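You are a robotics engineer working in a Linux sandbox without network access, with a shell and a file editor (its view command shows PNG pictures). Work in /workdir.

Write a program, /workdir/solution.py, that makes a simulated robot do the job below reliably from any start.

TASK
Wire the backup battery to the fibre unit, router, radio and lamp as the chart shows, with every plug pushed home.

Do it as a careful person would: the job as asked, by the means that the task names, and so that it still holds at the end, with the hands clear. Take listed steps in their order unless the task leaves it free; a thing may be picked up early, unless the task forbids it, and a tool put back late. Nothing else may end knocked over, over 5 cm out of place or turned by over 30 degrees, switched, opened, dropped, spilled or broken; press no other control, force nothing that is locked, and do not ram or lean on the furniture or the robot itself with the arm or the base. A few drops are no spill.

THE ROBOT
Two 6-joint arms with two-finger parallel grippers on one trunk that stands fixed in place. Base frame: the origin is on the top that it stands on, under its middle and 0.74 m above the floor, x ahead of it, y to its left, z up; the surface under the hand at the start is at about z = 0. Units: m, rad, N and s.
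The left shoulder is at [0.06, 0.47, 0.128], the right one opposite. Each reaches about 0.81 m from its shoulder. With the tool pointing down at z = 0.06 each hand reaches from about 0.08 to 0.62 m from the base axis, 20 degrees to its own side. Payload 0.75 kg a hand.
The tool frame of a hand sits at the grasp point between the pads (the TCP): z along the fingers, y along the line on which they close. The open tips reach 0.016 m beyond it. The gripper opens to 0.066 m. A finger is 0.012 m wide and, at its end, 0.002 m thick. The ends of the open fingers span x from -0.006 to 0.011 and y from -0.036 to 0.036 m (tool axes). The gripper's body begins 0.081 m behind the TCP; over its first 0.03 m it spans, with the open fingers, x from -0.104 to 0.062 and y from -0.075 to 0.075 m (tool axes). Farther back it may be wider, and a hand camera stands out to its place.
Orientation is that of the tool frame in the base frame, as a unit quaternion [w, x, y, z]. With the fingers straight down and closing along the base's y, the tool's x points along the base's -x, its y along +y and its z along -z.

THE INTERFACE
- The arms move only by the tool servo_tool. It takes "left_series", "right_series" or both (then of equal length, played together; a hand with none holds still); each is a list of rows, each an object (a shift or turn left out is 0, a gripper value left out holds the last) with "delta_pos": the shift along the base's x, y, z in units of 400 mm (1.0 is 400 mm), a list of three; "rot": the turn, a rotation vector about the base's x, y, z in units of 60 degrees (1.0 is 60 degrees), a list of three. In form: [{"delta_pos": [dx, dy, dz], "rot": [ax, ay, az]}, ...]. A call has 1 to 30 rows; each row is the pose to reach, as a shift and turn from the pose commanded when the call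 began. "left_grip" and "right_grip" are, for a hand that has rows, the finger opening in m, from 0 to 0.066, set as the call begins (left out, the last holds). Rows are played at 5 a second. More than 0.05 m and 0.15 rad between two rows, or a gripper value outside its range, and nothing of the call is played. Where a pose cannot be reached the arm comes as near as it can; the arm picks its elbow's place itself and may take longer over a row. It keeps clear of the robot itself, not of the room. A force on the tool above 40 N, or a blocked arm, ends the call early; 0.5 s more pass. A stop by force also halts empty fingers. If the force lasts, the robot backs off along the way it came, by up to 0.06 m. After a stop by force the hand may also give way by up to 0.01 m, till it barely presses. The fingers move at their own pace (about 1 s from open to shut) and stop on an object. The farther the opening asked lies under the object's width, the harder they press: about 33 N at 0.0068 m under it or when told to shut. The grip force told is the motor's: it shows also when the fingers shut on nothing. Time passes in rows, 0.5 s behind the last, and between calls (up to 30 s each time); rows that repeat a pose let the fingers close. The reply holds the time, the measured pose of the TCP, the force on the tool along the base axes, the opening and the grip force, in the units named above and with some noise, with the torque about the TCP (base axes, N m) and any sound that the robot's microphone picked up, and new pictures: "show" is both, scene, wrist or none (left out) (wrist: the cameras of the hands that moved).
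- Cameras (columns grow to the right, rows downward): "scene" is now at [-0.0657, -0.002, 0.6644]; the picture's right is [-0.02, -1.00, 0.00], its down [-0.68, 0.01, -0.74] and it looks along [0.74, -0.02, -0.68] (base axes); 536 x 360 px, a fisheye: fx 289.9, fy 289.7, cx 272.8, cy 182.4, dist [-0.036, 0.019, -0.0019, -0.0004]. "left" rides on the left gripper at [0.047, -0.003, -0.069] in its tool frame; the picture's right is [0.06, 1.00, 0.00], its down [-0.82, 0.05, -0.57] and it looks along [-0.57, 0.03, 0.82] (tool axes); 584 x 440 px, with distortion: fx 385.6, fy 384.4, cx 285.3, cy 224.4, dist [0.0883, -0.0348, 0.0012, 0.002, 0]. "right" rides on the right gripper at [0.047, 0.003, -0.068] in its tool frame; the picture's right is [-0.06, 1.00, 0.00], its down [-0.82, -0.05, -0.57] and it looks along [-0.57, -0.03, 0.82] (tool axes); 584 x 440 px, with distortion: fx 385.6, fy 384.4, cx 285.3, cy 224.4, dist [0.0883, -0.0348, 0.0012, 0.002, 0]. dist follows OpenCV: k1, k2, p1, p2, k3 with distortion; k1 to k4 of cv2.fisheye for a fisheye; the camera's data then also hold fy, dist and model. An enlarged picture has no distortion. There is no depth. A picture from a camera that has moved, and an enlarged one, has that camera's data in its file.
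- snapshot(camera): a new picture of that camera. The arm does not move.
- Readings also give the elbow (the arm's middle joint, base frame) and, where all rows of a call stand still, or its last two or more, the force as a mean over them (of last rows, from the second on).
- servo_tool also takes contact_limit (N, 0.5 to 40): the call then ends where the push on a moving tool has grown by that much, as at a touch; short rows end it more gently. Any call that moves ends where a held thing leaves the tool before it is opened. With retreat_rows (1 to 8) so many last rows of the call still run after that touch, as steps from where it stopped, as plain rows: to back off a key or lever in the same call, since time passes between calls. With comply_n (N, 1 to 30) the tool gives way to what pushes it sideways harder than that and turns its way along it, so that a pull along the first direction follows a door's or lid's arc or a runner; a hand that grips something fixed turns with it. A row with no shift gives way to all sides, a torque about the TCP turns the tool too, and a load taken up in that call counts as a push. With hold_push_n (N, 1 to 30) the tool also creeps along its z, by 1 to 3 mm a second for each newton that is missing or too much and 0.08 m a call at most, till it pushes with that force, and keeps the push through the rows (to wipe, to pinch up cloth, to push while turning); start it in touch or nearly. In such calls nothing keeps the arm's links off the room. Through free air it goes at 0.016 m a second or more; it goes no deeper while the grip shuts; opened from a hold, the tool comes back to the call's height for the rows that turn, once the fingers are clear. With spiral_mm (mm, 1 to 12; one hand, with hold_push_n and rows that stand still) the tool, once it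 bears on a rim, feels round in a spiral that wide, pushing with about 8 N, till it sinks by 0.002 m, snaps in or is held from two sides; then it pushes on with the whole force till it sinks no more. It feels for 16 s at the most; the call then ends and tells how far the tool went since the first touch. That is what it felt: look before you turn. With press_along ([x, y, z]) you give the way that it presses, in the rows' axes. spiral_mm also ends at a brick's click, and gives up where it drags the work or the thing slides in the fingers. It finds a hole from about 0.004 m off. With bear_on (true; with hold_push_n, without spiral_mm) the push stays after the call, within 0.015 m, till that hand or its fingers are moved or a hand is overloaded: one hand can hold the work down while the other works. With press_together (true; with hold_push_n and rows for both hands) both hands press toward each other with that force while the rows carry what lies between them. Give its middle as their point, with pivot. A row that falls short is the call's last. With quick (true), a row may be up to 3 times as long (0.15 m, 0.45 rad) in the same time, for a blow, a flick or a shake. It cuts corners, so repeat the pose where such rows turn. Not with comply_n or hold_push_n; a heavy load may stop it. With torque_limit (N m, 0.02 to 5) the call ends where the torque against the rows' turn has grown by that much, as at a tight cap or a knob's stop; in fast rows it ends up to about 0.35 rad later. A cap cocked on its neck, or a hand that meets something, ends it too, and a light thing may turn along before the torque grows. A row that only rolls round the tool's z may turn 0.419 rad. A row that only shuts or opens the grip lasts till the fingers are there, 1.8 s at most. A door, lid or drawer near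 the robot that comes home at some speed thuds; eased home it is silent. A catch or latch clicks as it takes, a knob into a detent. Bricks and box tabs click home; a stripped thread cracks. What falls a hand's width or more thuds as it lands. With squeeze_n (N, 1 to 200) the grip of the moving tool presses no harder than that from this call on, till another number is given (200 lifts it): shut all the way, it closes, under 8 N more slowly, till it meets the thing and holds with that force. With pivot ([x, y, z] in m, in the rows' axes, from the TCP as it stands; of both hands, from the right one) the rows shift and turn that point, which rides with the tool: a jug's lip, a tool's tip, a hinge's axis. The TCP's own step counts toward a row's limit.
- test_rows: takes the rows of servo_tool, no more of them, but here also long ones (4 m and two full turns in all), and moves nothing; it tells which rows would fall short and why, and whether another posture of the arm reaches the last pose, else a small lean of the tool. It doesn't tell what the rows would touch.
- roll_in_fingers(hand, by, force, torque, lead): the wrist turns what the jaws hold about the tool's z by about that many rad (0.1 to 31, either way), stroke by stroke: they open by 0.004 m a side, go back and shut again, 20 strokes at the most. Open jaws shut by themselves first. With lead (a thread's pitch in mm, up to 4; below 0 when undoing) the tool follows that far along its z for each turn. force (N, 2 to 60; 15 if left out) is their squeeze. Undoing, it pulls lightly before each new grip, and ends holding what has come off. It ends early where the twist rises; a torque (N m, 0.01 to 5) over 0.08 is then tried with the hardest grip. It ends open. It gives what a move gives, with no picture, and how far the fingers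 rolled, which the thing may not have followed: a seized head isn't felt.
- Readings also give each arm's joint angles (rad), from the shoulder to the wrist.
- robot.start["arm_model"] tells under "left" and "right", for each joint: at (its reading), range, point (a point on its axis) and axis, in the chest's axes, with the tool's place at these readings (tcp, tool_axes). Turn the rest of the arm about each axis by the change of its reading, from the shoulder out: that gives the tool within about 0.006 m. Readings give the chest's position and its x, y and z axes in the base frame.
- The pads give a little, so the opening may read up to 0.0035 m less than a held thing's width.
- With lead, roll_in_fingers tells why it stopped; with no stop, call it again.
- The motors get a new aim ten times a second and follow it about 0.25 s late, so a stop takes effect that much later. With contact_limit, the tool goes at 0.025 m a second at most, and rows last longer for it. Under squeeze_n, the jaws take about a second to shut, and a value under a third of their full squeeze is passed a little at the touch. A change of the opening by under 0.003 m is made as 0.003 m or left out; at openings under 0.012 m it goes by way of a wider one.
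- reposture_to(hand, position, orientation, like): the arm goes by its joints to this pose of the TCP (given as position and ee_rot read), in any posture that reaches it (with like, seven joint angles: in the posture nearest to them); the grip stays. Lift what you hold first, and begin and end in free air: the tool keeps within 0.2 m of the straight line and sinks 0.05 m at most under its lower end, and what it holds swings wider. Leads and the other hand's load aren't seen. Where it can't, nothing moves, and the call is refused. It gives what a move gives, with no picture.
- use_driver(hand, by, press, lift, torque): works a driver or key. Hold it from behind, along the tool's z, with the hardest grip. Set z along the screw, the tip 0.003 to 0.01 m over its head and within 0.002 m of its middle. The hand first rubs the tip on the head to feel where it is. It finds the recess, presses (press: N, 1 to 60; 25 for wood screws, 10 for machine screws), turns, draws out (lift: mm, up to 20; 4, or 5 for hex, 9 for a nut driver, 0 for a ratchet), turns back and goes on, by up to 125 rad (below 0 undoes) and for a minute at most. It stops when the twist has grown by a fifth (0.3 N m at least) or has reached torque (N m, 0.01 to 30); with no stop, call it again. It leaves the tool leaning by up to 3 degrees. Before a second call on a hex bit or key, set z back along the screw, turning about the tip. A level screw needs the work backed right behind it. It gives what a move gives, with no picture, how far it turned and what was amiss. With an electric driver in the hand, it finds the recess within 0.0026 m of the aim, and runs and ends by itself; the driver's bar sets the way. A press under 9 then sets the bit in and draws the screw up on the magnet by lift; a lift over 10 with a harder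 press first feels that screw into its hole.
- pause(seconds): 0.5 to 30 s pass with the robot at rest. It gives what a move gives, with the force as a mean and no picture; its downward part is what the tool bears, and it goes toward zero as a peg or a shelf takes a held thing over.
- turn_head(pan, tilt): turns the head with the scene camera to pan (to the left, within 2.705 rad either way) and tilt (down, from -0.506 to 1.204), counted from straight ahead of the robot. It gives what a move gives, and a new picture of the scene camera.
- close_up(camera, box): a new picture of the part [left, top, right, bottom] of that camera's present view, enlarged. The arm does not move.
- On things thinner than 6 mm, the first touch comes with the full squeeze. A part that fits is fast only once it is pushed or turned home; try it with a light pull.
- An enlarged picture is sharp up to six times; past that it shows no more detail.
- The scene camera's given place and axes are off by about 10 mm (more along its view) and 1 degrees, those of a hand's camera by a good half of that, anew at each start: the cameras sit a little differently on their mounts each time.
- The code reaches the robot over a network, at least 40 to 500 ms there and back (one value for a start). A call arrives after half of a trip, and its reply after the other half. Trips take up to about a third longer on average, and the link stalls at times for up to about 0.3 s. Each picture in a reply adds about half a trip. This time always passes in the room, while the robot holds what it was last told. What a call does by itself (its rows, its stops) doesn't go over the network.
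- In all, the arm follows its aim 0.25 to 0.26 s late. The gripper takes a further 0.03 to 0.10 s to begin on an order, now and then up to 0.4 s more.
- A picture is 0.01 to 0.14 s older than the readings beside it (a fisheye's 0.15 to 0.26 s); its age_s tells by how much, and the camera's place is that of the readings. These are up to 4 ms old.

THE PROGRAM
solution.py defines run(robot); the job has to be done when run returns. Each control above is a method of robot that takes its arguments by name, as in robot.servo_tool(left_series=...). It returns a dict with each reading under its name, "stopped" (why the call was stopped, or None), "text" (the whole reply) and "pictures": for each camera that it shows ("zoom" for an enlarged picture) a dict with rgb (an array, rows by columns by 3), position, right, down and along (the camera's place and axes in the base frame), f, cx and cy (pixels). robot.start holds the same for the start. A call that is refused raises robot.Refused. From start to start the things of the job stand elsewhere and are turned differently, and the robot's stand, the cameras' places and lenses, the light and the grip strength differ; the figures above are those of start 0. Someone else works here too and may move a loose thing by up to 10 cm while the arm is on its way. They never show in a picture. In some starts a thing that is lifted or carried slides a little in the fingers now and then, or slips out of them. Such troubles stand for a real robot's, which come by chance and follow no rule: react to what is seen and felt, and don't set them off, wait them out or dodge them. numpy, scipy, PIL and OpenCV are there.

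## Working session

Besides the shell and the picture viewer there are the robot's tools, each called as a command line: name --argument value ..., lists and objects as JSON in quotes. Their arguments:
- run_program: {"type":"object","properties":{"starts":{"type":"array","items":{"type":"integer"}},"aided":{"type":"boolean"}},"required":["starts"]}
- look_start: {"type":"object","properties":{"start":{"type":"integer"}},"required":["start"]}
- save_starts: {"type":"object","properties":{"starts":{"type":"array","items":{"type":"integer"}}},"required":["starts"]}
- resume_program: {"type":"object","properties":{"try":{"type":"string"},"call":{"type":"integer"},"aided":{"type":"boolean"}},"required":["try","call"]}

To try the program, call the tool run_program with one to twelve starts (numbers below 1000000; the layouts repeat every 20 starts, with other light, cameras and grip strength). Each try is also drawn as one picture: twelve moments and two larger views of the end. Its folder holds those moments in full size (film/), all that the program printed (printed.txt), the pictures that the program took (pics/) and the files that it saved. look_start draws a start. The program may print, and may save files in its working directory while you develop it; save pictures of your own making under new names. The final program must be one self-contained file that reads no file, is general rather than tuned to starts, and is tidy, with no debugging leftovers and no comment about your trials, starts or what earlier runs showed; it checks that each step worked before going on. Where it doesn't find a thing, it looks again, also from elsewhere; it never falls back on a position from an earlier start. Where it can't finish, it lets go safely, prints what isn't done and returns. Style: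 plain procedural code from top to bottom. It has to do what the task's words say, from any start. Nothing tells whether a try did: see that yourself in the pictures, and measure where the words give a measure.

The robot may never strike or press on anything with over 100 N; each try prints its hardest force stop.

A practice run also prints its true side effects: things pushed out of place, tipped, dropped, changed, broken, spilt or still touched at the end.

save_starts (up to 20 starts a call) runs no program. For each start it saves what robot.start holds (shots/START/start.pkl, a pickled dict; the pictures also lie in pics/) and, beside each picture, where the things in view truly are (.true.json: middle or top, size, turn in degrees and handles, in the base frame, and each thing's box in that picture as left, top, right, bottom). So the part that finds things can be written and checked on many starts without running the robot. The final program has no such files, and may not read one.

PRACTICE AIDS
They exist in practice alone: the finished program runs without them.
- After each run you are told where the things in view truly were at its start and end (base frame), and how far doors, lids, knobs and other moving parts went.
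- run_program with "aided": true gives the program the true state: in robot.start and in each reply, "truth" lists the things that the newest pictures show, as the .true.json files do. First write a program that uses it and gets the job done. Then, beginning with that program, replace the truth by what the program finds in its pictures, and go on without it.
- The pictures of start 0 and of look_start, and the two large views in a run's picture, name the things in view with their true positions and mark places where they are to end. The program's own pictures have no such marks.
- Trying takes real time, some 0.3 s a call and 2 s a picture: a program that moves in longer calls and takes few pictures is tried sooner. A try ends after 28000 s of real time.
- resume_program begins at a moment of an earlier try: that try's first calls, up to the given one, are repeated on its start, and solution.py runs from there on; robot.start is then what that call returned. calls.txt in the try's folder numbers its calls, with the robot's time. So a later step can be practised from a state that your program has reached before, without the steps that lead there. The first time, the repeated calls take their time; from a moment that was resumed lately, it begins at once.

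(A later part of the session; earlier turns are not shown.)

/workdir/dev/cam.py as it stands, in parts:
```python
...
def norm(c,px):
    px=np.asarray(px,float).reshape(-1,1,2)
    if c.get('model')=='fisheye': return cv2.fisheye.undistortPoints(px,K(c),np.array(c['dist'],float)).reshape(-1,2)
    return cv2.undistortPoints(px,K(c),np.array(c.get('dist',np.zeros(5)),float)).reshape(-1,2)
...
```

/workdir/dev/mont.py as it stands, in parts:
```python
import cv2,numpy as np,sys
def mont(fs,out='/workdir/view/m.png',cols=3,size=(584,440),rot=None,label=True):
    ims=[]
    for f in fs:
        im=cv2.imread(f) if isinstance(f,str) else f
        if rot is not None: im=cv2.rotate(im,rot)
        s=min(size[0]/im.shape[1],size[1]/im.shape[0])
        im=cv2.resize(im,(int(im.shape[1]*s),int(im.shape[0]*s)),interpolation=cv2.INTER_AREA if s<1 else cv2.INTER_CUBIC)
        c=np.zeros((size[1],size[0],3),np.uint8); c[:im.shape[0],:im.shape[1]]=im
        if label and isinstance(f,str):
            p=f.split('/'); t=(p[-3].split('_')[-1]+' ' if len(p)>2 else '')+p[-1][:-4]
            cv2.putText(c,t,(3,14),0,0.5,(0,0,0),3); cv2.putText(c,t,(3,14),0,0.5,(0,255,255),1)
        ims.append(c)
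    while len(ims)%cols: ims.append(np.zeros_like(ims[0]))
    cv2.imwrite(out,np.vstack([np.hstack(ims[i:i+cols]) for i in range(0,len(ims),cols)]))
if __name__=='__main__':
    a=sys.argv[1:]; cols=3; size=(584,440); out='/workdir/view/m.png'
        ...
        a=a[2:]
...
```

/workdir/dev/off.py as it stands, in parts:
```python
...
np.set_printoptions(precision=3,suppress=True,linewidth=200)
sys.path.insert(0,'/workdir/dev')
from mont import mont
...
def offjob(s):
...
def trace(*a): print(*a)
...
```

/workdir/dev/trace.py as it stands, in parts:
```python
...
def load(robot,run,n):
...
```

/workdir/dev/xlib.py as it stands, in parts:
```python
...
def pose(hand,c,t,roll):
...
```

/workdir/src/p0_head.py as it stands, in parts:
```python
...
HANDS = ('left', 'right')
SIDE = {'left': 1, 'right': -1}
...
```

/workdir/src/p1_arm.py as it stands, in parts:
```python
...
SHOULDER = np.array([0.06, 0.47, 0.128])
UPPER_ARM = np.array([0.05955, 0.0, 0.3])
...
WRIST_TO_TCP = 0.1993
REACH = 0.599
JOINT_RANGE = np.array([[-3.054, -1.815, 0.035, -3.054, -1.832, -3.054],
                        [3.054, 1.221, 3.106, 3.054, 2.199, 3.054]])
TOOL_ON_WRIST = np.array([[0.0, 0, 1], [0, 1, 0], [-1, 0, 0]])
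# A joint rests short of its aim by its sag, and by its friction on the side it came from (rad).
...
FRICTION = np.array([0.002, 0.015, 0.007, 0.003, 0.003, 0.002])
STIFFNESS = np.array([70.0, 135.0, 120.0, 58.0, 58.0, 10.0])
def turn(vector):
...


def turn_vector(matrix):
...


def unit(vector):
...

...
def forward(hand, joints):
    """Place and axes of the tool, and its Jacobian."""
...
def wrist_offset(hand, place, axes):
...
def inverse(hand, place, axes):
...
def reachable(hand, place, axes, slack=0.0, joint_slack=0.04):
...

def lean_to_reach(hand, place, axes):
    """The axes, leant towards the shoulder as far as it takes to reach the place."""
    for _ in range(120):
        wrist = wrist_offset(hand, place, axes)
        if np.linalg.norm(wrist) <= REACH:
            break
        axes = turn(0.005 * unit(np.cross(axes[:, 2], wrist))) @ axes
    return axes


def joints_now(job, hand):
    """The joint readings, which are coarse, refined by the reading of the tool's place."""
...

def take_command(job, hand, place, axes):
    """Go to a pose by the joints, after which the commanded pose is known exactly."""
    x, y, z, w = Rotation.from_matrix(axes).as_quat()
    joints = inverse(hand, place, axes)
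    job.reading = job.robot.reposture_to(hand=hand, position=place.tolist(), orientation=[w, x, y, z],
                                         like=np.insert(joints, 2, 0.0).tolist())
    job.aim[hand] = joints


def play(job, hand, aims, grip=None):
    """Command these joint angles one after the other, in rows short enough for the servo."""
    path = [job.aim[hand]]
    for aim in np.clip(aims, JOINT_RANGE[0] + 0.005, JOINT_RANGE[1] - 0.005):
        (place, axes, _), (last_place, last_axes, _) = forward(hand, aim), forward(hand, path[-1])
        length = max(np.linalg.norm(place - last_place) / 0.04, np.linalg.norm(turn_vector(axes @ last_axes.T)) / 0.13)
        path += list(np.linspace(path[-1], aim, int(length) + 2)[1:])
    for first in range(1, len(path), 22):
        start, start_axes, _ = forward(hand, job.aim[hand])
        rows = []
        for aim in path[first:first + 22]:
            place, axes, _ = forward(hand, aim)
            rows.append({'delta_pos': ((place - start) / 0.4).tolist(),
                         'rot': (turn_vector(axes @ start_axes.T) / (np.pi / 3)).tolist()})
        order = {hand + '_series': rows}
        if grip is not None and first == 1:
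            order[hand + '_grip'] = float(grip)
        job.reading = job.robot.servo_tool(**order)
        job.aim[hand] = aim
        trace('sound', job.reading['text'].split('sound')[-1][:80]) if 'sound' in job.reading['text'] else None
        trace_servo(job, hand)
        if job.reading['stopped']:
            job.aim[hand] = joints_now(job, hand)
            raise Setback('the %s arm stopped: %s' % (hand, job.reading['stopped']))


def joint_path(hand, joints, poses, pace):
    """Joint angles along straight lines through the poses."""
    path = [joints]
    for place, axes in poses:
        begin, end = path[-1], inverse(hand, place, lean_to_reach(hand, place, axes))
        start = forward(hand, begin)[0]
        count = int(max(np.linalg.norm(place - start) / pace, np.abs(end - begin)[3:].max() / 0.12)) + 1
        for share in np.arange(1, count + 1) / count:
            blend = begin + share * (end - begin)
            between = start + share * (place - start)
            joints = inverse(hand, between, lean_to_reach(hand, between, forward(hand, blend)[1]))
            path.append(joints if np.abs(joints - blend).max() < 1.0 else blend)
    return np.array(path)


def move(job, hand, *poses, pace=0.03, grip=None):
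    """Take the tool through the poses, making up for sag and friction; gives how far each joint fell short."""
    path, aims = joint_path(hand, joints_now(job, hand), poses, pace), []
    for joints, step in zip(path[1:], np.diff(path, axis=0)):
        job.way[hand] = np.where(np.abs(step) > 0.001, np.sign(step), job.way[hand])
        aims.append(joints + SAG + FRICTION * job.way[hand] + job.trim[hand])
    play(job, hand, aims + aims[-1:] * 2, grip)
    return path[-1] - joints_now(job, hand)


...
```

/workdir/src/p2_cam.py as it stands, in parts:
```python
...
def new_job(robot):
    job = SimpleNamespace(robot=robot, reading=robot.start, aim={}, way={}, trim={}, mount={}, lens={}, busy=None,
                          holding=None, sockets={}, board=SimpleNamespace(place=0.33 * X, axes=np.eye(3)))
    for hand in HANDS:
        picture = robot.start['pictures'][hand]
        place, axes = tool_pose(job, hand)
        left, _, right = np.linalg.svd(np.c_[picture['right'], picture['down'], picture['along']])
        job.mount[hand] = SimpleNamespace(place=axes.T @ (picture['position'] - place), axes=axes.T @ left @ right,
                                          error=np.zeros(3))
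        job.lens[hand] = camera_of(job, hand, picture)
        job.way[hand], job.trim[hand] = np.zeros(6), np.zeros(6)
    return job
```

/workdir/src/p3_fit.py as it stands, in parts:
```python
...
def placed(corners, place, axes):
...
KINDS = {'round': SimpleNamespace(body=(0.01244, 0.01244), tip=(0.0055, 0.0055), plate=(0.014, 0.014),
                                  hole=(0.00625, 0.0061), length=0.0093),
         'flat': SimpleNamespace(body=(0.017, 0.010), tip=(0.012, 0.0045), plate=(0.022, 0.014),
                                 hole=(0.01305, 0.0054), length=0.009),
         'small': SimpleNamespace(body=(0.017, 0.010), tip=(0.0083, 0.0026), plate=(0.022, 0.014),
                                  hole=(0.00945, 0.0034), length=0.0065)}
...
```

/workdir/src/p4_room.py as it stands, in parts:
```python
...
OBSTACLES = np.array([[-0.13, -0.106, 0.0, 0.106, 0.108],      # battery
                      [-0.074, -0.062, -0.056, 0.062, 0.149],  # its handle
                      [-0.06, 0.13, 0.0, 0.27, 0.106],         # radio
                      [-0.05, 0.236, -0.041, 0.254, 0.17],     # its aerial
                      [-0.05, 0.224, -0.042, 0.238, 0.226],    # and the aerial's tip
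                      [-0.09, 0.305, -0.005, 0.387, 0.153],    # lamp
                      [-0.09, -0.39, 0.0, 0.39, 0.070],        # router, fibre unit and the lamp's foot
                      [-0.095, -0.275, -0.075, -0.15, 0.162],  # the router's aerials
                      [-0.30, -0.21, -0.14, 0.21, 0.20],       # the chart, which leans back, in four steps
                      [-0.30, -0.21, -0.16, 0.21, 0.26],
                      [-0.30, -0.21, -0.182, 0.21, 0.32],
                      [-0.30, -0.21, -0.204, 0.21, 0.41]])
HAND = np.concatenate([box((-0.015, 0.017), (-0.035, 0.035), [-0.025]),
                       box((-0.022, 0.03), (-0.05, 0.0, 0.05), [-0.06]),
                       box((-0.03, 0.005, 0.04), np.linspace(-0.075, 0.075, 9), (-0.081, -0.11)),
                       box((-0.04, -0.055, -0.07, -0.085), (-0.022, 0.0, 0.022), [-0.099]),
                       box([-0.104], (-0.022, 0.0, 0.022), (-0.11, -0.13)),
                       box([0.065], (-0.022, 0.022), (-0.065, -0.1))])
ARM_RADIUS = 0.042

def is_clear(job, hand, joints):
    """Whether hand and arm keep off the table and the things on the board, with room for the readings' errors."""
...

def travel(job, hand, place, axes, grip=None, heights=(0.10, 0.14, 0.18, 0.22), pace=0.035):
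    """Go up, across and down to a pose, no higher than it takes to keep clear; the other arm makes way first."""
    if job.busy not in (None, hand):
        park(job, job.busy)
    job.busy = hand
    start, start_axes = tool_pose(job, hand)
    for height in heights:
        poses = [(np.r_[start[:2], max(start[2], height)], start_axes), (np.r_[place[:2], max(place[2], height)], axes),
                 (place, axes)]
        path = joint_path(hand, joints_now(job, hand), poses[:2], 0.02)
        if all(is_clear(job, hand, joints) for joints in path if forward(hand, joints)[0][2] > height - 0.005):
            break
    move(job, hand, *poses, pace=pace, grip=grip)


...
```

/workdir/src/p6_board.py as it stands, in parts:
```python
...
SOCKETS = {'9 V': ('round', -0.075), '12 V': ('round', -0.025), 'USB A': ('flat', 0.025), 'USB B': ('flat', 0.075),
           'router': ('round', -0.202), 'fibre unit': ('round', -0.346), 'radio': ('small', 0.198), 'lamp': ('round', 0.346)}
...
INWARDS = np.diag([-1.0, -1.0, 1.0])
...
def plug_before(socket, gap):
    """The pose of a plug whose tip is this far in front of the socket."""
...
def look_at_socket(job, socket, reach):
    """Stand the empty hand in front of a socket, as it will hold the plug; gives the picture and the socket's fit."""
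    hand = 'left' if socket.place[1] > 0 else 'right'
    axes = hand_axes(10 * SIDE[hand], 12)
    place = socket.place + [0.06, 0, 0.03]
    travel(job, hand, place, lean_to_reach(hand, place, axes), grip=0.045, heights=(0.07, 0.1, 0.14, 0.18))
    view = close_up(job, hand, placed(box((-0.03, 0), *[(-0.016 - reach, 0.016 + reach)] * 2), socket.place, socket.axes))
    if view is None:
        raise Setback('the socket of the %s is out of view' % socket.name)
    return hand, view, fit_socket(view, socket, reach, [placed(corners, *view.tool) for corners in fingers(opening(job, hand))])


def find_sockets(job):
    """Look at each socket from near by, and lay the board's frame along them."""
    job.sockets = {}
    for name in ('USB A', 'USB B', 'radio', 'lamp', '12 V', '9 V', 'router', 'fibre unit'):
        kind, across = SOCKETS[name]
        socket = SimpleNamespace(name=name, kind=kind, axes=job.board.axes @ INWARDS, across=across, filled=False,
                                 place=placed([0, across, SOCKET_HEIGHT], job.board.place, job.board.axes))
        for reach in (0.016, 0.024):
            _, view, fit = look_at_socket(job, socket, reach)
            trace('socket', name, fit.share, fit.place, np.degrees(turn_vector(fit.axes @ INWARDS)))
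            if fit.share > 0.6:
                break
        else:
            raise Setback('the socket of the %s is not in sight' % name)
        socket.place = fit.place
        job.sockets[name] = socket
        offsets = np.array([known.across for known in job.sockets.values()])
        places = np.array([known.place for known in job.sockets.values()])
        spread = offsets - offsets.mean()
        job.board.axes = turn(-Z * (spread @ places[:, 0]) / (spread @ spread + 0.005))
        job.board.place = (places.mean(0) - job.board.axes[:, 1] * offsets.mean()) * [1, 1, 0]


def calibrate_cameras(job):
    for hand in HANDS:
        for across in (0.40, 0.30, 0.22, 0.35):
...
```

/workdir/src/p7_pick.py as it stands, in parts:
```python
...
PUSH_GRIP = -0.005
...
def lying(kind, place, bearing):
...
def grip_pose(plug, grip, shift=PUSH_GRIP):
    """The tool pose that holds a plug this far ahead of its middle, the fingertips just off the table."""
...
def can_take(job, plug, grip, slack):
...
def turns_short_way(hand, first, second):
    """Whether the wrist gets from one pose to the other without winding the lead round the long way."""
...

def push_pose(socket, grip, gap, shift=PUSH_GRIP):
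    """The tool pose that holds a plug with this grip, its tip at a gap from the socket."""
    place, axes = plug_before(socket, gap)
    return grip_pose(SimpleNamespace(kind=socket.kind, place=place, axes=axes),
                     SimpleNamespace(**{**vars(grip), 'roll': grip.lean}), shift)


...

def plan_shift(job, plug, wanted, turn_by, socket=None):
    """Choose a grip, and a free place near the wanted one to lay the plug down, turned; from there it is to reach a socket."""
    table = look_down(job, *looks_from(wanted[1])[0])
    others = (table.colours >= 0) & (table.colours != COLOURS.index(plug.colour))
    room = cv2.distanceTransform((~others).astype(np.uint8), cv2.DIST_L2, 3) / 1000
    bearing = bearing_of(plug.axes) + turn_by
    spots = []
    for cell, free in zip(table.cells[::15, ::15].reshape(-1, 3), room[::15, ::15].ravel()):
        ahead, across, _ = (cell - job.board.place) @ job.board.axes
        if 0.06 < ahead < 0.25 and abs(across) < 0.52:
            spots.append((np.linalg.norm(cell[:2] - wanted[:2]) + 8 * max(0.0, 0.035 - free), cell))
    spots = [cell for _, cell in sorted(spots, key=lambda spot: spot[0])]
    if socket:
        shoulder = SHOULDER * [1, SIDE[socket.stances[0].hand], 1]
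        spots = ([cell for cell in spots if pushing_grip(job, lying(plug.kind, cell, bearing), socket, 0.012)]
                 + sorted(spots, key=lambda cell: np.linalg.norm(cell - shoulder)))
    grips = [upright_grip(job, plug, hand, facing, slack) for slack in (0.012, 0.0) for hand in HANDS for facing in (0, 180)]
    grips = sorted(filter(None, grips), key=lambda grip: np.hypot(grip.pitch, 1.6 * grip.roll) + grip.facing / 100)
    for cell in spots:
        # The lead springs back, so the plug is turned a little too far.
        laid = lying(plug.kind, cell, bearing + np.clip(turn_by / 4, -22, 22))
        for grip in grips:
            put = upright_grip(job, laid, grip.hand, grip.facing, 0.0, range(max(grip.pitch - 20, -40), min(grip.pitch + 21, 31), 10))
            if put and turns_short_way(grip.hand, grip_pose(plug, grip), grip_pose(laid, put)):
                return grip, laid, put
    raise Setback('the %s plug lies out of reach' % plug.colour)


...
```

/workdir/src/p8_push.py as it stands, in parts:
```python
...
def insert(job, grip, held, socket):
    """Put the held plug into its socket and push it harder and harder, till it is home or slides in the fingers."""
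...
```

```bash
cd /workdir; cp -r src src_028; python3 - <<'E'
def sub(f,*pairs):
    s=open(f).read()
    for a,b in pairs:
        assert s.count(a)>=1,(f,a)
        s=s.replace(a,b)
    open(f,'w').write(s)
sub('src/p1_arm.py',
('''def lean_to_reach(hand, place, axes):
    """The axes, leant towards the shoulder as far as it takes to reach the place."""
    for _ in range(120):
        wrist = wrist_offset(hand, place, axes)
        if np.linalg.norm(wrist) <= REACH:
            break
''','''def arm_points(job, hand, place, axes):
    """Points along the middle of the arm, in the board's frame, with the known error of the readings taken out."""
    axes = job.tilt[hand].T @ axes
    joints = inverse(hand, place, axes)
    shoulder, wrist = SHOULDER * [1, SIDE[hand], 1], place - axes[:, 2] * WRIST_TO_TCP
    elbow = shoulder + turn(-Z * SIDE[hand] * joints[0]) @ turn(Y * joints[1]) @ UPPER_ARM
    points = np.r_[np.linspace(shoulder, elbow, 10), np.linspace(elbow, wrist, 30), np.linspace(wrist, place, 6)[1:3]]
    return (points - job.board.place) @ job.board.axes


def lean_to_reach(job, hand, place, axes):
    """The axes, leant towards the shoulder as far as it takes to reach the place, with the forearm over the aerial."""
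    for _ in range(120):
        wrist = wrist_offset(hand, place, axes)
        over_aerial = np.linalg.norm(arm_points(job, hand, place, axes) - AERIAL_TIP, axis=1).min()
        if np.linalg.norm(wrist) <= REACH and over_aerial > ARM_RADIUS - 0.004:
            break
'''),
('REACH = 0.599\n','REACH = 0.599\nARM_RADIUS = 0.04\nAERIAL_TIP = np.array([-0.046, 0.229, 0.223])\n'),
('def joint_path(hand, joints, poses, pace):\n    """Joint angles along straight lines through the poses."""\n    path = [joints]',
 'def joint_path(job, hand, poses, pace):\n    """Joint angles along straight lines from where the tool is through the poses."""\n    path = [joints_now(job, hand)]'),
('lean_to_reach(hand, place, axes))','lean_to_reach(job, hand, place, axes))'),
('lean_to_reach(hand, between,','lean_to_reach(job, hand, between,'),
('joint_path(hand, joints_now(job, hand), poses, pace)','joint_path(job, hand, poses, pace)'),
("        trace('sound', job.reading['text'].split('sound')[-1][:80]) if 'sound' in job.reading['text'] else None\n",""),
('''def take_command(''','''def felt(job, hand):
    """The force that the hand reads, the joints' friction included."""
    return np.linalg.norm(job.reading[hand + '_contact_force'])


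def take_command('''))
sub('src/p2_cam.py',
('''trim={}, mount={}, lens={}, busy=None,
                          holding=None, sockets={}, board=SimpleNamespace(place=0.33 * X, axes=np.eye(3)))''',
'''trim={}, tilt={}, mount={}, lens={},
                          busy=None, holding=None, glimpsed=None, setbacks=0, sockets={},
                          board=SimpleNamespace(place=0.33 * X, axes=np.eye(3)))'''),
("job.way[hand], job.trim[hand] = np.zeros(6), np.zeros(6)","job.way[hand], job.trim[hand], job.tilt[hand] = np.zeros(6), np.zeros(6), np.eye(3)"))
s=open('src/p4_room.py').read()
a=s.index('ARM_RADIUS = 0.042'); b=s.index('def travel(')
s=s[:a]+'''

def clearance(job, hand, place, axes):
    """How far hand and arm keep off the table and the things on the board, beyond the room that errors need."""
    arm = arm_points(job, hand, place, axes)
    points = np.r_[(placed(HAND, place, job.tilt[hand].T @ axes) - job.board.place) @ job.board.axes, arm]
    room = np.r_[0.002 + 0.06 * np.linalg.norm(HAND, axis=1), np.full(len(arm), ARM_RADIUS)]
    beyond = np.maximum(points[:, None] - OBSTACLES[:, 2:], 0)
    beyond[..., :2] = np.maximum(beyond[..., :2], OBSTACLES[:, :2] - points[:, None, :2])
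    return np.min(np.minimum(np.linalg.norm(beyond, axis=2).min(1), points[:, 2]) - room)


def feasible(job, hand, place, axes, slack=0.0):
    """Whether the hand can take this pose, with so much reach and half as much room to spare."""
    return reachable(hand, place, axes, slack, 0.06 + 5 * slack) and clearance(job, hand, place, axes) > slack / 2 - 0.002


'''+s[b:]
s=s.replace('''        path = joint_path(hand, joints_now(job, hand), poses[:2], 0.02)
        if all(is_clear(job, hand, joints) for joints in path if forward(hand, joints)[0][2] > height - 0.005):
''','''        path = [forward(hand, joints)[:2] for joints in joint_path(job, hand, poses[:2], 0.02)]
        if all(clearance(job, hand, *pose) > -0.009 for pose in path if pose[0][2] > height - 0.005):
''')
open('src/p4_room.py','w').write(s)
sub('src/p6_board.py',
('lean_to_reach(hand, place, axes), grip','axes, grip'),
('''    job.sockets = {}
''','''    job.sockets, seen_axes = {}, {hand: [] for hand in HANDS}
'''),
('_, view, fit = look_at_socket(job, socket, reach)','hand, fit = look_at_socket(job, socket, reach)'),
('''gives the picture and the socket's fit."""''','''gives the hand and the socket's fit."""'''),
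('return hand, view, fit_socket','return hand, fit_socket'),
('''        job.sockets[name] = socket
''','''        job.sockets[name] = socket
        seen_axes[hand].append(fit.axes)
'''),
('''offsets.mean()) * [1, 1, 0]
''','''offsets.mean()) * [1, 1, 0]
    # The sockets are level, so the slant at which a hand sees them is the error of its readings.
    for hand in HANDS:
        job.tilt[hand] = turn(np.median([turn_vector(axes @ INWARDS @ job.board.axes.T) for axes in seen_axes[hand]], axis=0))
'''),
('''    """Look at each socket from near by, and lay the board's frame along them."""''','''    """Look at each socket from near by, and lay the board's frame along them."""'''))
E
grep -n "lean_to_reach\|is_clear\|joint_path" src/*.py
```

```text
src/p1_arm.py:94:def lean_to_reach(job, hand, place, axes):
src/p1_arm.py:159:def joint_path(job, hand, poses, pace):
src/p1_arm.py:163:        begin, end = path[-1], inverse(hand, place, lean_to_reach(job, hand, place, axes))
src/p1_arm.py:169:            joints = inverse(hand, between, lean_to_reach(job, hand, between, forward(hand, blend)[1]))
src/p1_arm.py:176:    path, aims = joint_path(job, hand, poses, pace), []
src/p4_room.py:48:        path = [forward(hand, joints)[:2] for joints in joint_path(job, hand, poses[:2], 0.02)]
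```

```bash
cd /workdir; cat > dev/sub.py <<'E'
def sub(f,*pairs):
    f='/workdir/src/'+f; s=open(f).read()
    for a,b in pairs:
        assert s.count(a)>=1,(f,a)
        s=s.replace(a,b)
    open(f,'w').write(s)
E
python3 - <<'E'
import sys; sys.path.insert(0,'/workdir/dev')
from sub import sub
sub('p1_arm.py',('ARM_RADIUS = 0.04\n','ARM_RADIUS = 0.036\n'),('over_aerial > ARM_RADIUS - 0.004','over_aerial > ARM_RADIUS + 0.0005'))
sub('p4_room.py',('''                      [-0.05, 0.236, -0.041, 0.254, 0.17],     # its aerial
                      [-0.05, 0.224, -0.042, 0.238, 0.226],    # and the aerial's tip
''','''                      [-0.047, 0.236, -0.043, 0.252, 0.15],    # its aerial
                      [-0.047, 0.229, -0.043, 0.24, 0.19],
                      [-0.046, 0.229, -0.046, 0.229, 0.223],
'''),('> slack / 2 - 0.002','> slack / 2'),('> -0.009 for','> 0 for'))
E
cat > /tmp/x.py <<'E'
exec(open('/workdir/dev/off.py').read())
d=pickle.load(open('runs/023_start0/job.pkl','rb')); job=offjob(0); job.board=d['board']
for t in (0,-3.9):
  job.tilt['left']=turn(np.radians([0.3,t,0.2]))
  for name,pl,bear,grip in (('stop',[0.3869,0.0205],-159.4,(18,0)),('short',[0.3809,0.0252],-159.4,(18,0)),('ok',[0.4119,-0.0239],-99.3,(18,0))):
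    for h in (0,0.06):
        g=SimpleNamespace(hand='left',facing=180,pitch=grip[0],roll=grip[1]); p,a=grip_pose(lying('flat',np.array(pl),bear),g); p=p-a[:,2]*h+Z*(0.007 if name=='short' else 0)
        P=arm_points(job,'left',p,a); dd=np.linalg.norm(P-AERIAL_TIP,axis=1); print(t,name,h,dd.min(),dd.argmin(),AERIAL_TIP-P[dd.argmin()],np.linalg.norm(wrist_offset('left',p,job.tilt['left'].T@a)))
E
python3 /tmp/x.py
```

```text
0 stop 0 0.02943634500146672 16 [-0.018 -0.013 -0.019] 0.5821163496714212
0 stop 0.06 0.03805340355152591 15 [-0.022 -0.023 -0.021] 0.5996165498113762
0 short 0 0.037267806901543576 17 [-0.02 -0.01 -0.03] 0.5756853645857356
0 short 0.06 0.049556356277403076 16 [-0.023 -0.021 -0.038] 0.5939243585450823
0 ok 0 0.03610856991263128 18 [-0.013  0.001 -0.034] 0.566072087423545
0 ok 0.06 0.07042324208338792 19 [-0.017 -0.009 -0.068] 0.5653939867978767
-3.9 stop 0 0.02793842072912974 15 [-0.02  -0.019 -0.006] 0.5901757346407165
-3.9 stop 0.06 0.03984500507008684 14 [-0.027 -0.026  0.015] 0.6073980382281716
-3.9 short 0 0.032914411281589444 16 [-0.022 -0.016 -0.019] 0.583649852709637
-3.9 short 0.06 0.040001118885158275 15 [-0.027 -0.025 -0.016] 0.6016012567097586
-3.9 ok 0 0.031293450144569974 17 [-0.016 -0.005 -0.027] 0.5742638439979791
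-3.9 ok 0.06 0.06525075310207448 18 [-0.019 -0.014 -0.061] 0.5735500897393293
```

```bash
cd /workdir; python3 - <<'E'
import sys; sys.path.insert(0,'/workdir/dev')
from sub import sub
sub('p1_arm.py',('ARM_RADIUS = 0.036\n','ARM_RADIUS = 0.031\n'),
('''    """Points along the middle of the arm, in the board's frame, with the known error of the readings taken out."""''',
'''    """Points along both sides of the arm, in the board's frame, with the known error of the readings taken out."""'''),
('''    points = np.r_[np.linspace(shoulder, elbow, 10), np.linspace(elbow, wrist, 30), np.linspace(wrist, place, 6)[1:3]]
    return (points - job.board.place) @ job.board.axes
''','''    middle = np.r_[np.linspace(shoulder, elbow, 10), np.linspace(elbow, wrist, 30), np.linspace(wrist, place, 6)[1:3]]
    aside = np.outer(np.r_[np.full(10, 0.028), np.linspace(0.028, 0.006, 32)], unit(np.cross(Z, wrist - shoulder)))
    return (np.r_[middle + aside, middle, middle - aside] - job.board.place) @ job.board.axes
'''))
s=open('src/p7_pick.py').read()
a=s.index('def push_pose('); b=s.index('def plan_shift(')
s=s[:a]+'''def push_pose(job, socket, grip, gap, shift=PUSH_GRIP):
    """The tool pose that holds a plug with this grip, its tip at a gap from the socket."""
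    place, axes = plug_before(SimpleNamespace(**{**vars(socket), 'axes': job.board.axes @ INWARDS}), gap)
    place, axes = grip_pose(SimpleNamespace(kind=socket.kind, place=place, axes=axes),
                            SimpleNamespace(**{**vars(grip), 'roll': grip.lean}), shift)
    return place, job.tilt[grip.hand] @ axes


def stances(job, socket):
    """The hands, pitches and sideways leans with which a plug can be pushed into a socket, the best first."""
    for slack in (0.004, 0.0, -0.004, -0.008):
        for lean in (0, 10, -10, 20, -20) if socket.kind == 'round' else (0,):
            grips = [SimpleNamespace(hand=hand, facing=180, pitch=pitch, roll=0, lean=lean)
                     for pitch in (18, 14, 22, 11, 26, 8, 30, 5, 34) for hand in HANDS]
            grips = [grip for grip in grips if all(feasible(job, grip.hand, *push_pose(job, socket, grip, gap), slack)
                                                   for gap in (-KINDS[socket.kind].length, 0.005))]
            if grips:
                return grips
    return []


def pushing_grip(job, plug, socket, slack):
    """A grip that takes the plug where it lies and can push it into the socket, or None."""
    for roll in (0, 10, -10, 20, -20) if plug.kind == 'round' else (0, 8, -8):
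        for stance in socket.stances:
            grip = SimpleNamespace(**{**vars(stance), 'roll': roll})
            if can_take(job, plug, grip, slack) and turns_short_way(grip.hand, grip_pose(plug, grip),
                                                                    push_pose(job, socket, grip, 0)):
                return grip
    return None


'''+s[b:]
open('src/p7_pick.py','w').write(s)
E
python3 /tmp/x.py | tail -6
cat > dev/t20.py <<'E'
exec(open('/workdir/dev/off.py').read())
job=offjob(0)
def fric(h,pose):
    J=forward(h,inverse(h,*pose))[2]; way=np.sign(np.linalg.solve(J,[-1,0,0,0,0,0])); return np.linalg.norm(np.linalg.solve(J.T,FRICTION*way*STIFFNESS)[:3]-15*X)
for x,y,t in ((0.318,-0.023,-4),(0.318,-0.023,4),(0.27,0.0,0),(0.328,-0.065,-4),(0.328,-0.065,4),(0.318,0.03,-4),(0.318,0.03,4),(0.335,-0.08,0)):
    job.board=SimpleNamespace(place=np.array([x,y,0]),axes=np.eye(3)); print('--',x,y,t)
    for h in HANDS: job.tilt[h]=turn(Y*np.radians(t))
    for name,(kind,across) in SOCKETS.items():
        s=SimpleNamespace(name=name,kind=kind,axes=job.board.axes@INWARDS,place=placed([0,across,0.040],job.board.place,job.board.axes))
        print('  ',name,' '.join('%s%d/%d(%d)'%(g.hand[0],g.pitch,g.lean,fric(g.hand,push_pose(job,s,g,0))) for g in stances(job,s)))
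E
python3 dev/t20.py
```

```text
-3.9 stop 0 0.006439642402438618 99 [-0.002 -0.002 -0.006] 0.5901757346407165
-3.9 stop 0.06 0.01883968238651567 98 [-0.009 -0.008  0.015] 0.6073980382281716
-3.9 short 0 0.019500386728273974 100 [-0.005  0.001 -0.019] 0.583649852709637
-3.9 short 0.06 0.020261035913551714 99 [-0.009 -0.008 -0.016] 0.6016012567097586
-3.9 ok 0 0.028494872467010456 101 [ 0.002  0.01  -0.027] 0.5742638439979791
-3.9 ok 0.06 0.06075131402937562 102 [-0.003  0.001 -0.061] 0.5735500897393293
-- 0.318 -0.023 -4
   9 V r18/0(25) r14/0(24) r22/0(25) r11/0(24) r26/0(26) r30/0(27) r34/0(28)
   12 V r18/0(27) r14/0(26) r22/0(28) r11/0(26) r26/0(30) r30/0(32) r34/0(35)
   USB A l11/0(31)
   USB B l18/0(27) l14/0(26) l22/0(28) l11/0(25) l26/0(30)
   router r18/0(23) r14/0(23) r22/0(24) r11/0(23) r26/0(24) r8/0(23) r30/0(24) r34/0(24)
   fibre unit r18/0(24) r14/0(24) r22/0(24) r11/0(24) r26/0(24) r8/0(24) r30/0(24) r5/0(23) r34/0(24)
   radio l26/0(24) l30/0(25) l34/0(25)
   lamp l22/0(24) l26/0(24) l30/0(24) l34/0(24)
-- 0.318 -0.023 4
   9 V r18/0(26) r14/0(25) r22/0(27) r11/0(25) r26/0(28) r30/0(28) r34/0(30)
   12 V r18/0(30) r14/0(28) r22/0(32) r11/0(27) r26/0(34) r30/0(39)
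   USB A l11/0(37)
   USB B l18/0(29) l14/0(28) l22/0(31) l11/0(27) l26/0(33)
   router r18/0(24) r14/0(24) r22/0(24) r11/0(23) r26/0(24) r8/0(23) r30/0(25) r34/0(25)
   fibre unit r18/0(24) r14/0(24) r22/0(24) r11/0(24) r26/0(24) r8/0(24) r30/0(24) r5/0(24) r34/0(24)
   radio l26/0(25) l30/0(25) l34/0(26)
   lamp l22/0(24) l26/0(24) l30/0(24) l34/0(24)
-- 0.27 0.0 0
   9 V r18/0(24) r14/0(24) r22/0(25) r11/0(23) r26/0(25) r30/0(26) r34/0(26)
   12 V r18/0(26) l14/0(33) r14/0(26) r22/0(27) l11/0(31) r11/0(25) r26/0(29) r30/0(30) r34/0(32)
   USB A l18/0(27) r18/0(38) l14/0(26) r14/0(34) l22/0(27) l11/0(25) r11/0(31) l26/0(29) l30/0(30) l34/0(32)
   USB B l18/0(24) l14/0(24) l22/0(25) l11/0(23) l26/0(25) l30/0(26) l34/0(26)
   router r18/0(23) r14/0(23) r22/0(23) r11/0(23) r26/0(23) r8/0(22) r30/0(24) r34/0(24)
   fibre unit r18/0(23) r14/0(23) r22/0(23) r11/0(23) r26/0(23) r8/0(23) r30/0(24) r5/0(23) r34/0(24)
   radio l26/0(23) l30/0(24) l34/0(24)
   lamp l22/0(23) l26/0(23) l30/0(24) l34/0(24)
-- 0.328 -0.065 -4
   9 V r18/0(24) r14/0(24) r22/0(25) r11/0(24) r26/0(25) r30/0(26) r34/0(26)
   12 V r18/0(26) r14/0(25) r22/0(26) r11/0(24) r26/0(27) r30/0(28) r34/0(29)
   USB A 
   USB B l11/0(31)
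   router r18/0(24) r14/0(23) r22/0(24) r11/0(23) r26/0(24) r8/0(23) r30/0(24) r34/0(24)
   fibre unit r8/0(24) r5/0(24)
   radio l26/0(25) l30/0(26) l34/0(27)
   lamp l22/0(24) l26/0(24) l30/0(24) l34/0(24)
-- 0.328 -0.065 4
   9 V r18/0(25) r14/0(25) r22/0(26) r11/0(24) r26/0(26) r30/0(27) r34/0(28)
   12 V r18/0(27) r14/0(26) r22/0(28) r11/0(26) r26/0(29) r30/0(31) r34/0(32)
   USB A 
   USB B l11/0(37)
   router r18/0(24) r14/0(24) r22/0(24) r11/0(24) r26/0(24) r8/0(23) r30/0(25) r34/0(25)
   fibre unit r18/-10(24) r14/-10(24) r22/-10(24) r11/-10(24) r26/-10(24) r30/-10(24) r34/-10(24)
   radio l26/0(26) l30/0(27) l34/0(28)
   lamp l22/0(24) l26/0(24) l30/0(25) l34/0(25)
-- 0.318 0.03 -4
   9 V r18/0(28) r14/0(27) r22/0(29) r11/0(26) r26/0(30) r30/0(33) r34/0(36)
   12 V r14/0(35) r11/0(32)
   USB A l18/0(27) l14/0(26) l22/0(28) l11/0(25) l26/0(29) l30/0(31)
   USB B l18/0(25) l14/0(24) l22/0(25) l11/0(24) l26/0(26) l30/0(27) l34/0(27)
   router r18/0(24) r14/0(23) r22/0(24) r11/0(23) r26/0(24) r8/0(23) r30/0(25) r34/0(25)
   fibre unit r18/0(24) r14/0(23) r22/0(24) r11/0(23) r26/0(24) r8/0(23) r30/0(24) r5/0(23) r34/0(24)
   radio l26/0(24) l30/0(24) l34/0(24)
   lamp l22/0(24) l26/0(24) l30/0(24) l34/0(24)
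-- 0.318 0.03 4
   9 V r18/0(30) r14/0(29) r22/0(32) r11/0(28) r26/0(35) r30/0(40)
   12 V r18/10(33) r14/10(30) r22/10(37)
   USB A l18/0(29) l14/0(28) l22/0(30) l11/0(27) l26/0(33) l30/0(36)
   USB B l18/0(26) l14/0(25) l22/0(26) l11/0(25) l26/0(27) l30/0(28) l34/0(29)
   router r18/0(24) r14/0(24) r22/0(25) r11/0(24) r26/0(25) r8/0(23) r30/0(25) r34/0(26)
   fibre unit r18/0(24) r14/0(24) r22/0(24) r11/0(24) r26/0(24) r8/0(23) r30/0(24) r5/0(23) r34/0(24)
   radio l26/0(24) l30/0(25) l34/0(25)
   lamp l22/0(24) l26/0(24) l30/0(24) l34/0(24)
-- 0.335 -0.08 0
   9 V r18/0(25) r14/0(24) r22/0(25) r11/0(24) r26/0(26) r30/0(26) r34/0(27)
   12 V r22/0(27)
   USB A 
   USB B l5/0(35)
   router r18/0(24) r14/0(24) r22/0(24) r11/0(24) r26/0(24) r8/0(23) r30/0(24) r34/0(25)
   fibre unit r18/-10(24) r14/-10(24) r22/-10(24) r11/-10(24) r26/-10(24) r30/-10(24) r34/-10(24)
   radio l26/0(27) l30/0(28) l34/0(29)
   lamp l22/0(24) l26/0(24) l30/0(25) l34/0(25)
```

```bash
cd /workdir; python3 - <<'E'
import sys; sys.path.insert(0,'/workdir/dev')
from sub import sub
sub('p4_room.py',('''                      [-0.30, -0.21, -0.14, 0.21, 0.20],       # the chart, which leans back, in four steps
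                      [-0.30, -0.21, -0.16, 0.21, 0.26],
                      [-0.30, -0.21, -0.182, 0.21, 0.32],
                      [-0.30, -0.21, -0.204, 0.21, 0.41]])
''','''                      *([-0.3, -0.202, -0.09 - 0.36 * top, 0.21, top]  # the chart, which leans back
                        for top in np.linspace(0.16, 0.41, 14))])
'''))
E
python3 dev/t20.py | grep -v -e router -e lamp -e radio
```

```text
-- 0.318 -0.023 -4
   9 V r18/0(25) r14/0(24) r22/0(25) r11/0(24) r26/0(26) r30/0(27) r34/0(28)
   12 V r18/0(27) r14/0(26) r22/0(28) r11/0(26) r26/0(30) r30/0(32) r34/0(35)
   USB A r18/0(39) r14/0(34) l11/0(31) r11/0(32)
   USB B l18/0(27) l14/0(26) l22/0(28) l11/0(25) l26/0(30)
   fibre unit r18/0(24) r14/0(24) r22/0(24) r11/0(24) r26/0(24) r8/0(24) r30/0(24) r5/0(23) r34/0(24)
-- 0.318 -0.023 4
   9 V r18/0(26) r14/0(25) r22/0(27) r11/0(25) r26/0(28) r30/0(28) r34/0(30)
   12 V r18/0(30) r14/0(28) r22/0(32) r11/0(27) r26/0(34) r30/0(39)
   USB A l11/0(37) r11/0(39)
   USB B l18/0(29) l14/0(28) l22/0(31) l11/0(27) l26/0(33)
   fibre unit r18/0(24) r14/0(24) r22/0(24) r11/0(24) r26/0(24) r8/0(24) r30/0(24) r5/0(24) r34/0(24)
-- 0.27 0.0 0
   9 V r18/0(24) r14/0(24) r22/0(25) r11/0(23) r26/0(25) r30/0(26) r34/0(26)
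   12 V r18/0(26) l14/0(33) r14/0(26) r22/0(27) l11/0(31) r11/0(25) r26/0(29) r30/0(30) r34/0(32)
   USB A l18/0(27) r18/0(38) l14/0(26) r14/0(34) l22/0(27) l11/0(25) r11/0(31) l26/0(29) l30/0(30) l34/0(32)
   USB B l18/0(24) l14/0(24) l22/0(25) l11/0(23) l26/0(25) l30/0(26) l34/0(26)
   fibre unit r18/0(23) r14/0(23) r22/0(23) r11/0(23) r26/0(23) r8/0(23) r30/0(24) r5/0(23) r34/0(24)
-- 0.328 -0.065 -4
   9 V r18/0(24) r14/0(24) r22/0(25) r11/0(24) r26/0(25) r30/0(26) r34/0(26)
   12 V r18/0(26) r14/0(25) r22/0(26) r11/0(24) r26/0(27) r30/0(28) r34/0(29)
   USB A r18/0(29) r14/0(28) r22/0(31) r11/0(27) r26/0(34) r30/0(38)
   USB B l11/0(31)
   fibre unit r8/0(24) r5/0(24)
-- 0.328 -0.065 4
   9 V r18/0(25) r14/0(25) r22/0(26) r11/0(24) r26/0(26) r30/0(27) r34/0(28)
   12 V r18/0(27) r14/0(26) r22/0(28) r11/0(26) r26/0(29) r30/0(31) r34/0(32)
   USB A r18/0(33) r14/0(31) r22/0(37) r11/0(29)
   USB B l11/0(37)
   fibre unit r18/-10(24) r14/-10(24) r22/-10(24) r11/-10(24) r26/-10(24) r30/-10(24) r34/-10(24)
-- 0.318 0.03 -4
   9 V r18/0(28) r14/0(27) r22/0(29) r11/0(26) r26/0(30) r30/0(33) r34/0(36)
   12 V l14/0(32) r14/0(35) l11/0(30) r11/0(32)
   USB A l18/0(27) l14/0(26) l22/0(28) l11/0(25) l26/0(29) l30/0(31)
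   USB B l18/0(25) l14/0(24) l22/0(25) l11/0(24) l26/0(26) l30/0(27) l34/0(27)
   fibre unit r18/0(24) r14/0(23) r22/0(24) r11/0(23) r26/0(24) r8/0(23) r30/0(24) r5/0(23) r34/0(24)
-- 0.318 0.03 4
   9 V r18/0(30) r14/0(29) r22/0(32) r11/0(28) r26/0(35) r30/0(40)
   12 V l14/0(39) l11/0(35)
   USB A l18/0(29) l14/0(28) l22/0(30) l11/0(27) l26/0(33) l30/0(36)
   USB B l18/0(26) l14/0(25) l22/0(26) l11/0(25) l26/0(27) l30/0(28) l34/0(29)
   fibre unit r18/0(24) r14/0(24) r22/0(24) r11/0(24) r26/0(24) r8/0(23) r30/0(24) r5/0(23) r34/0(24)
-- 0.335 -0.08 0
   9 V r18/0(25) r14/0(24) r22/0(25) r11/0(24) r26/0(26) r30/0(26) r34/0(27)
   12 V r18/0(26) r14/0(25) r22/0(27) r11/0(25) r26/0(28) r30/0(29) r34/0(30)
   USB A r34/0(48)
   USB B l5/0(35)
   fibre unit r18/-10(24) r14/-10(24) r22/-10(24) r11/-10(24) r26/-10(24) r30/-10(24) r34/-10(24)
```

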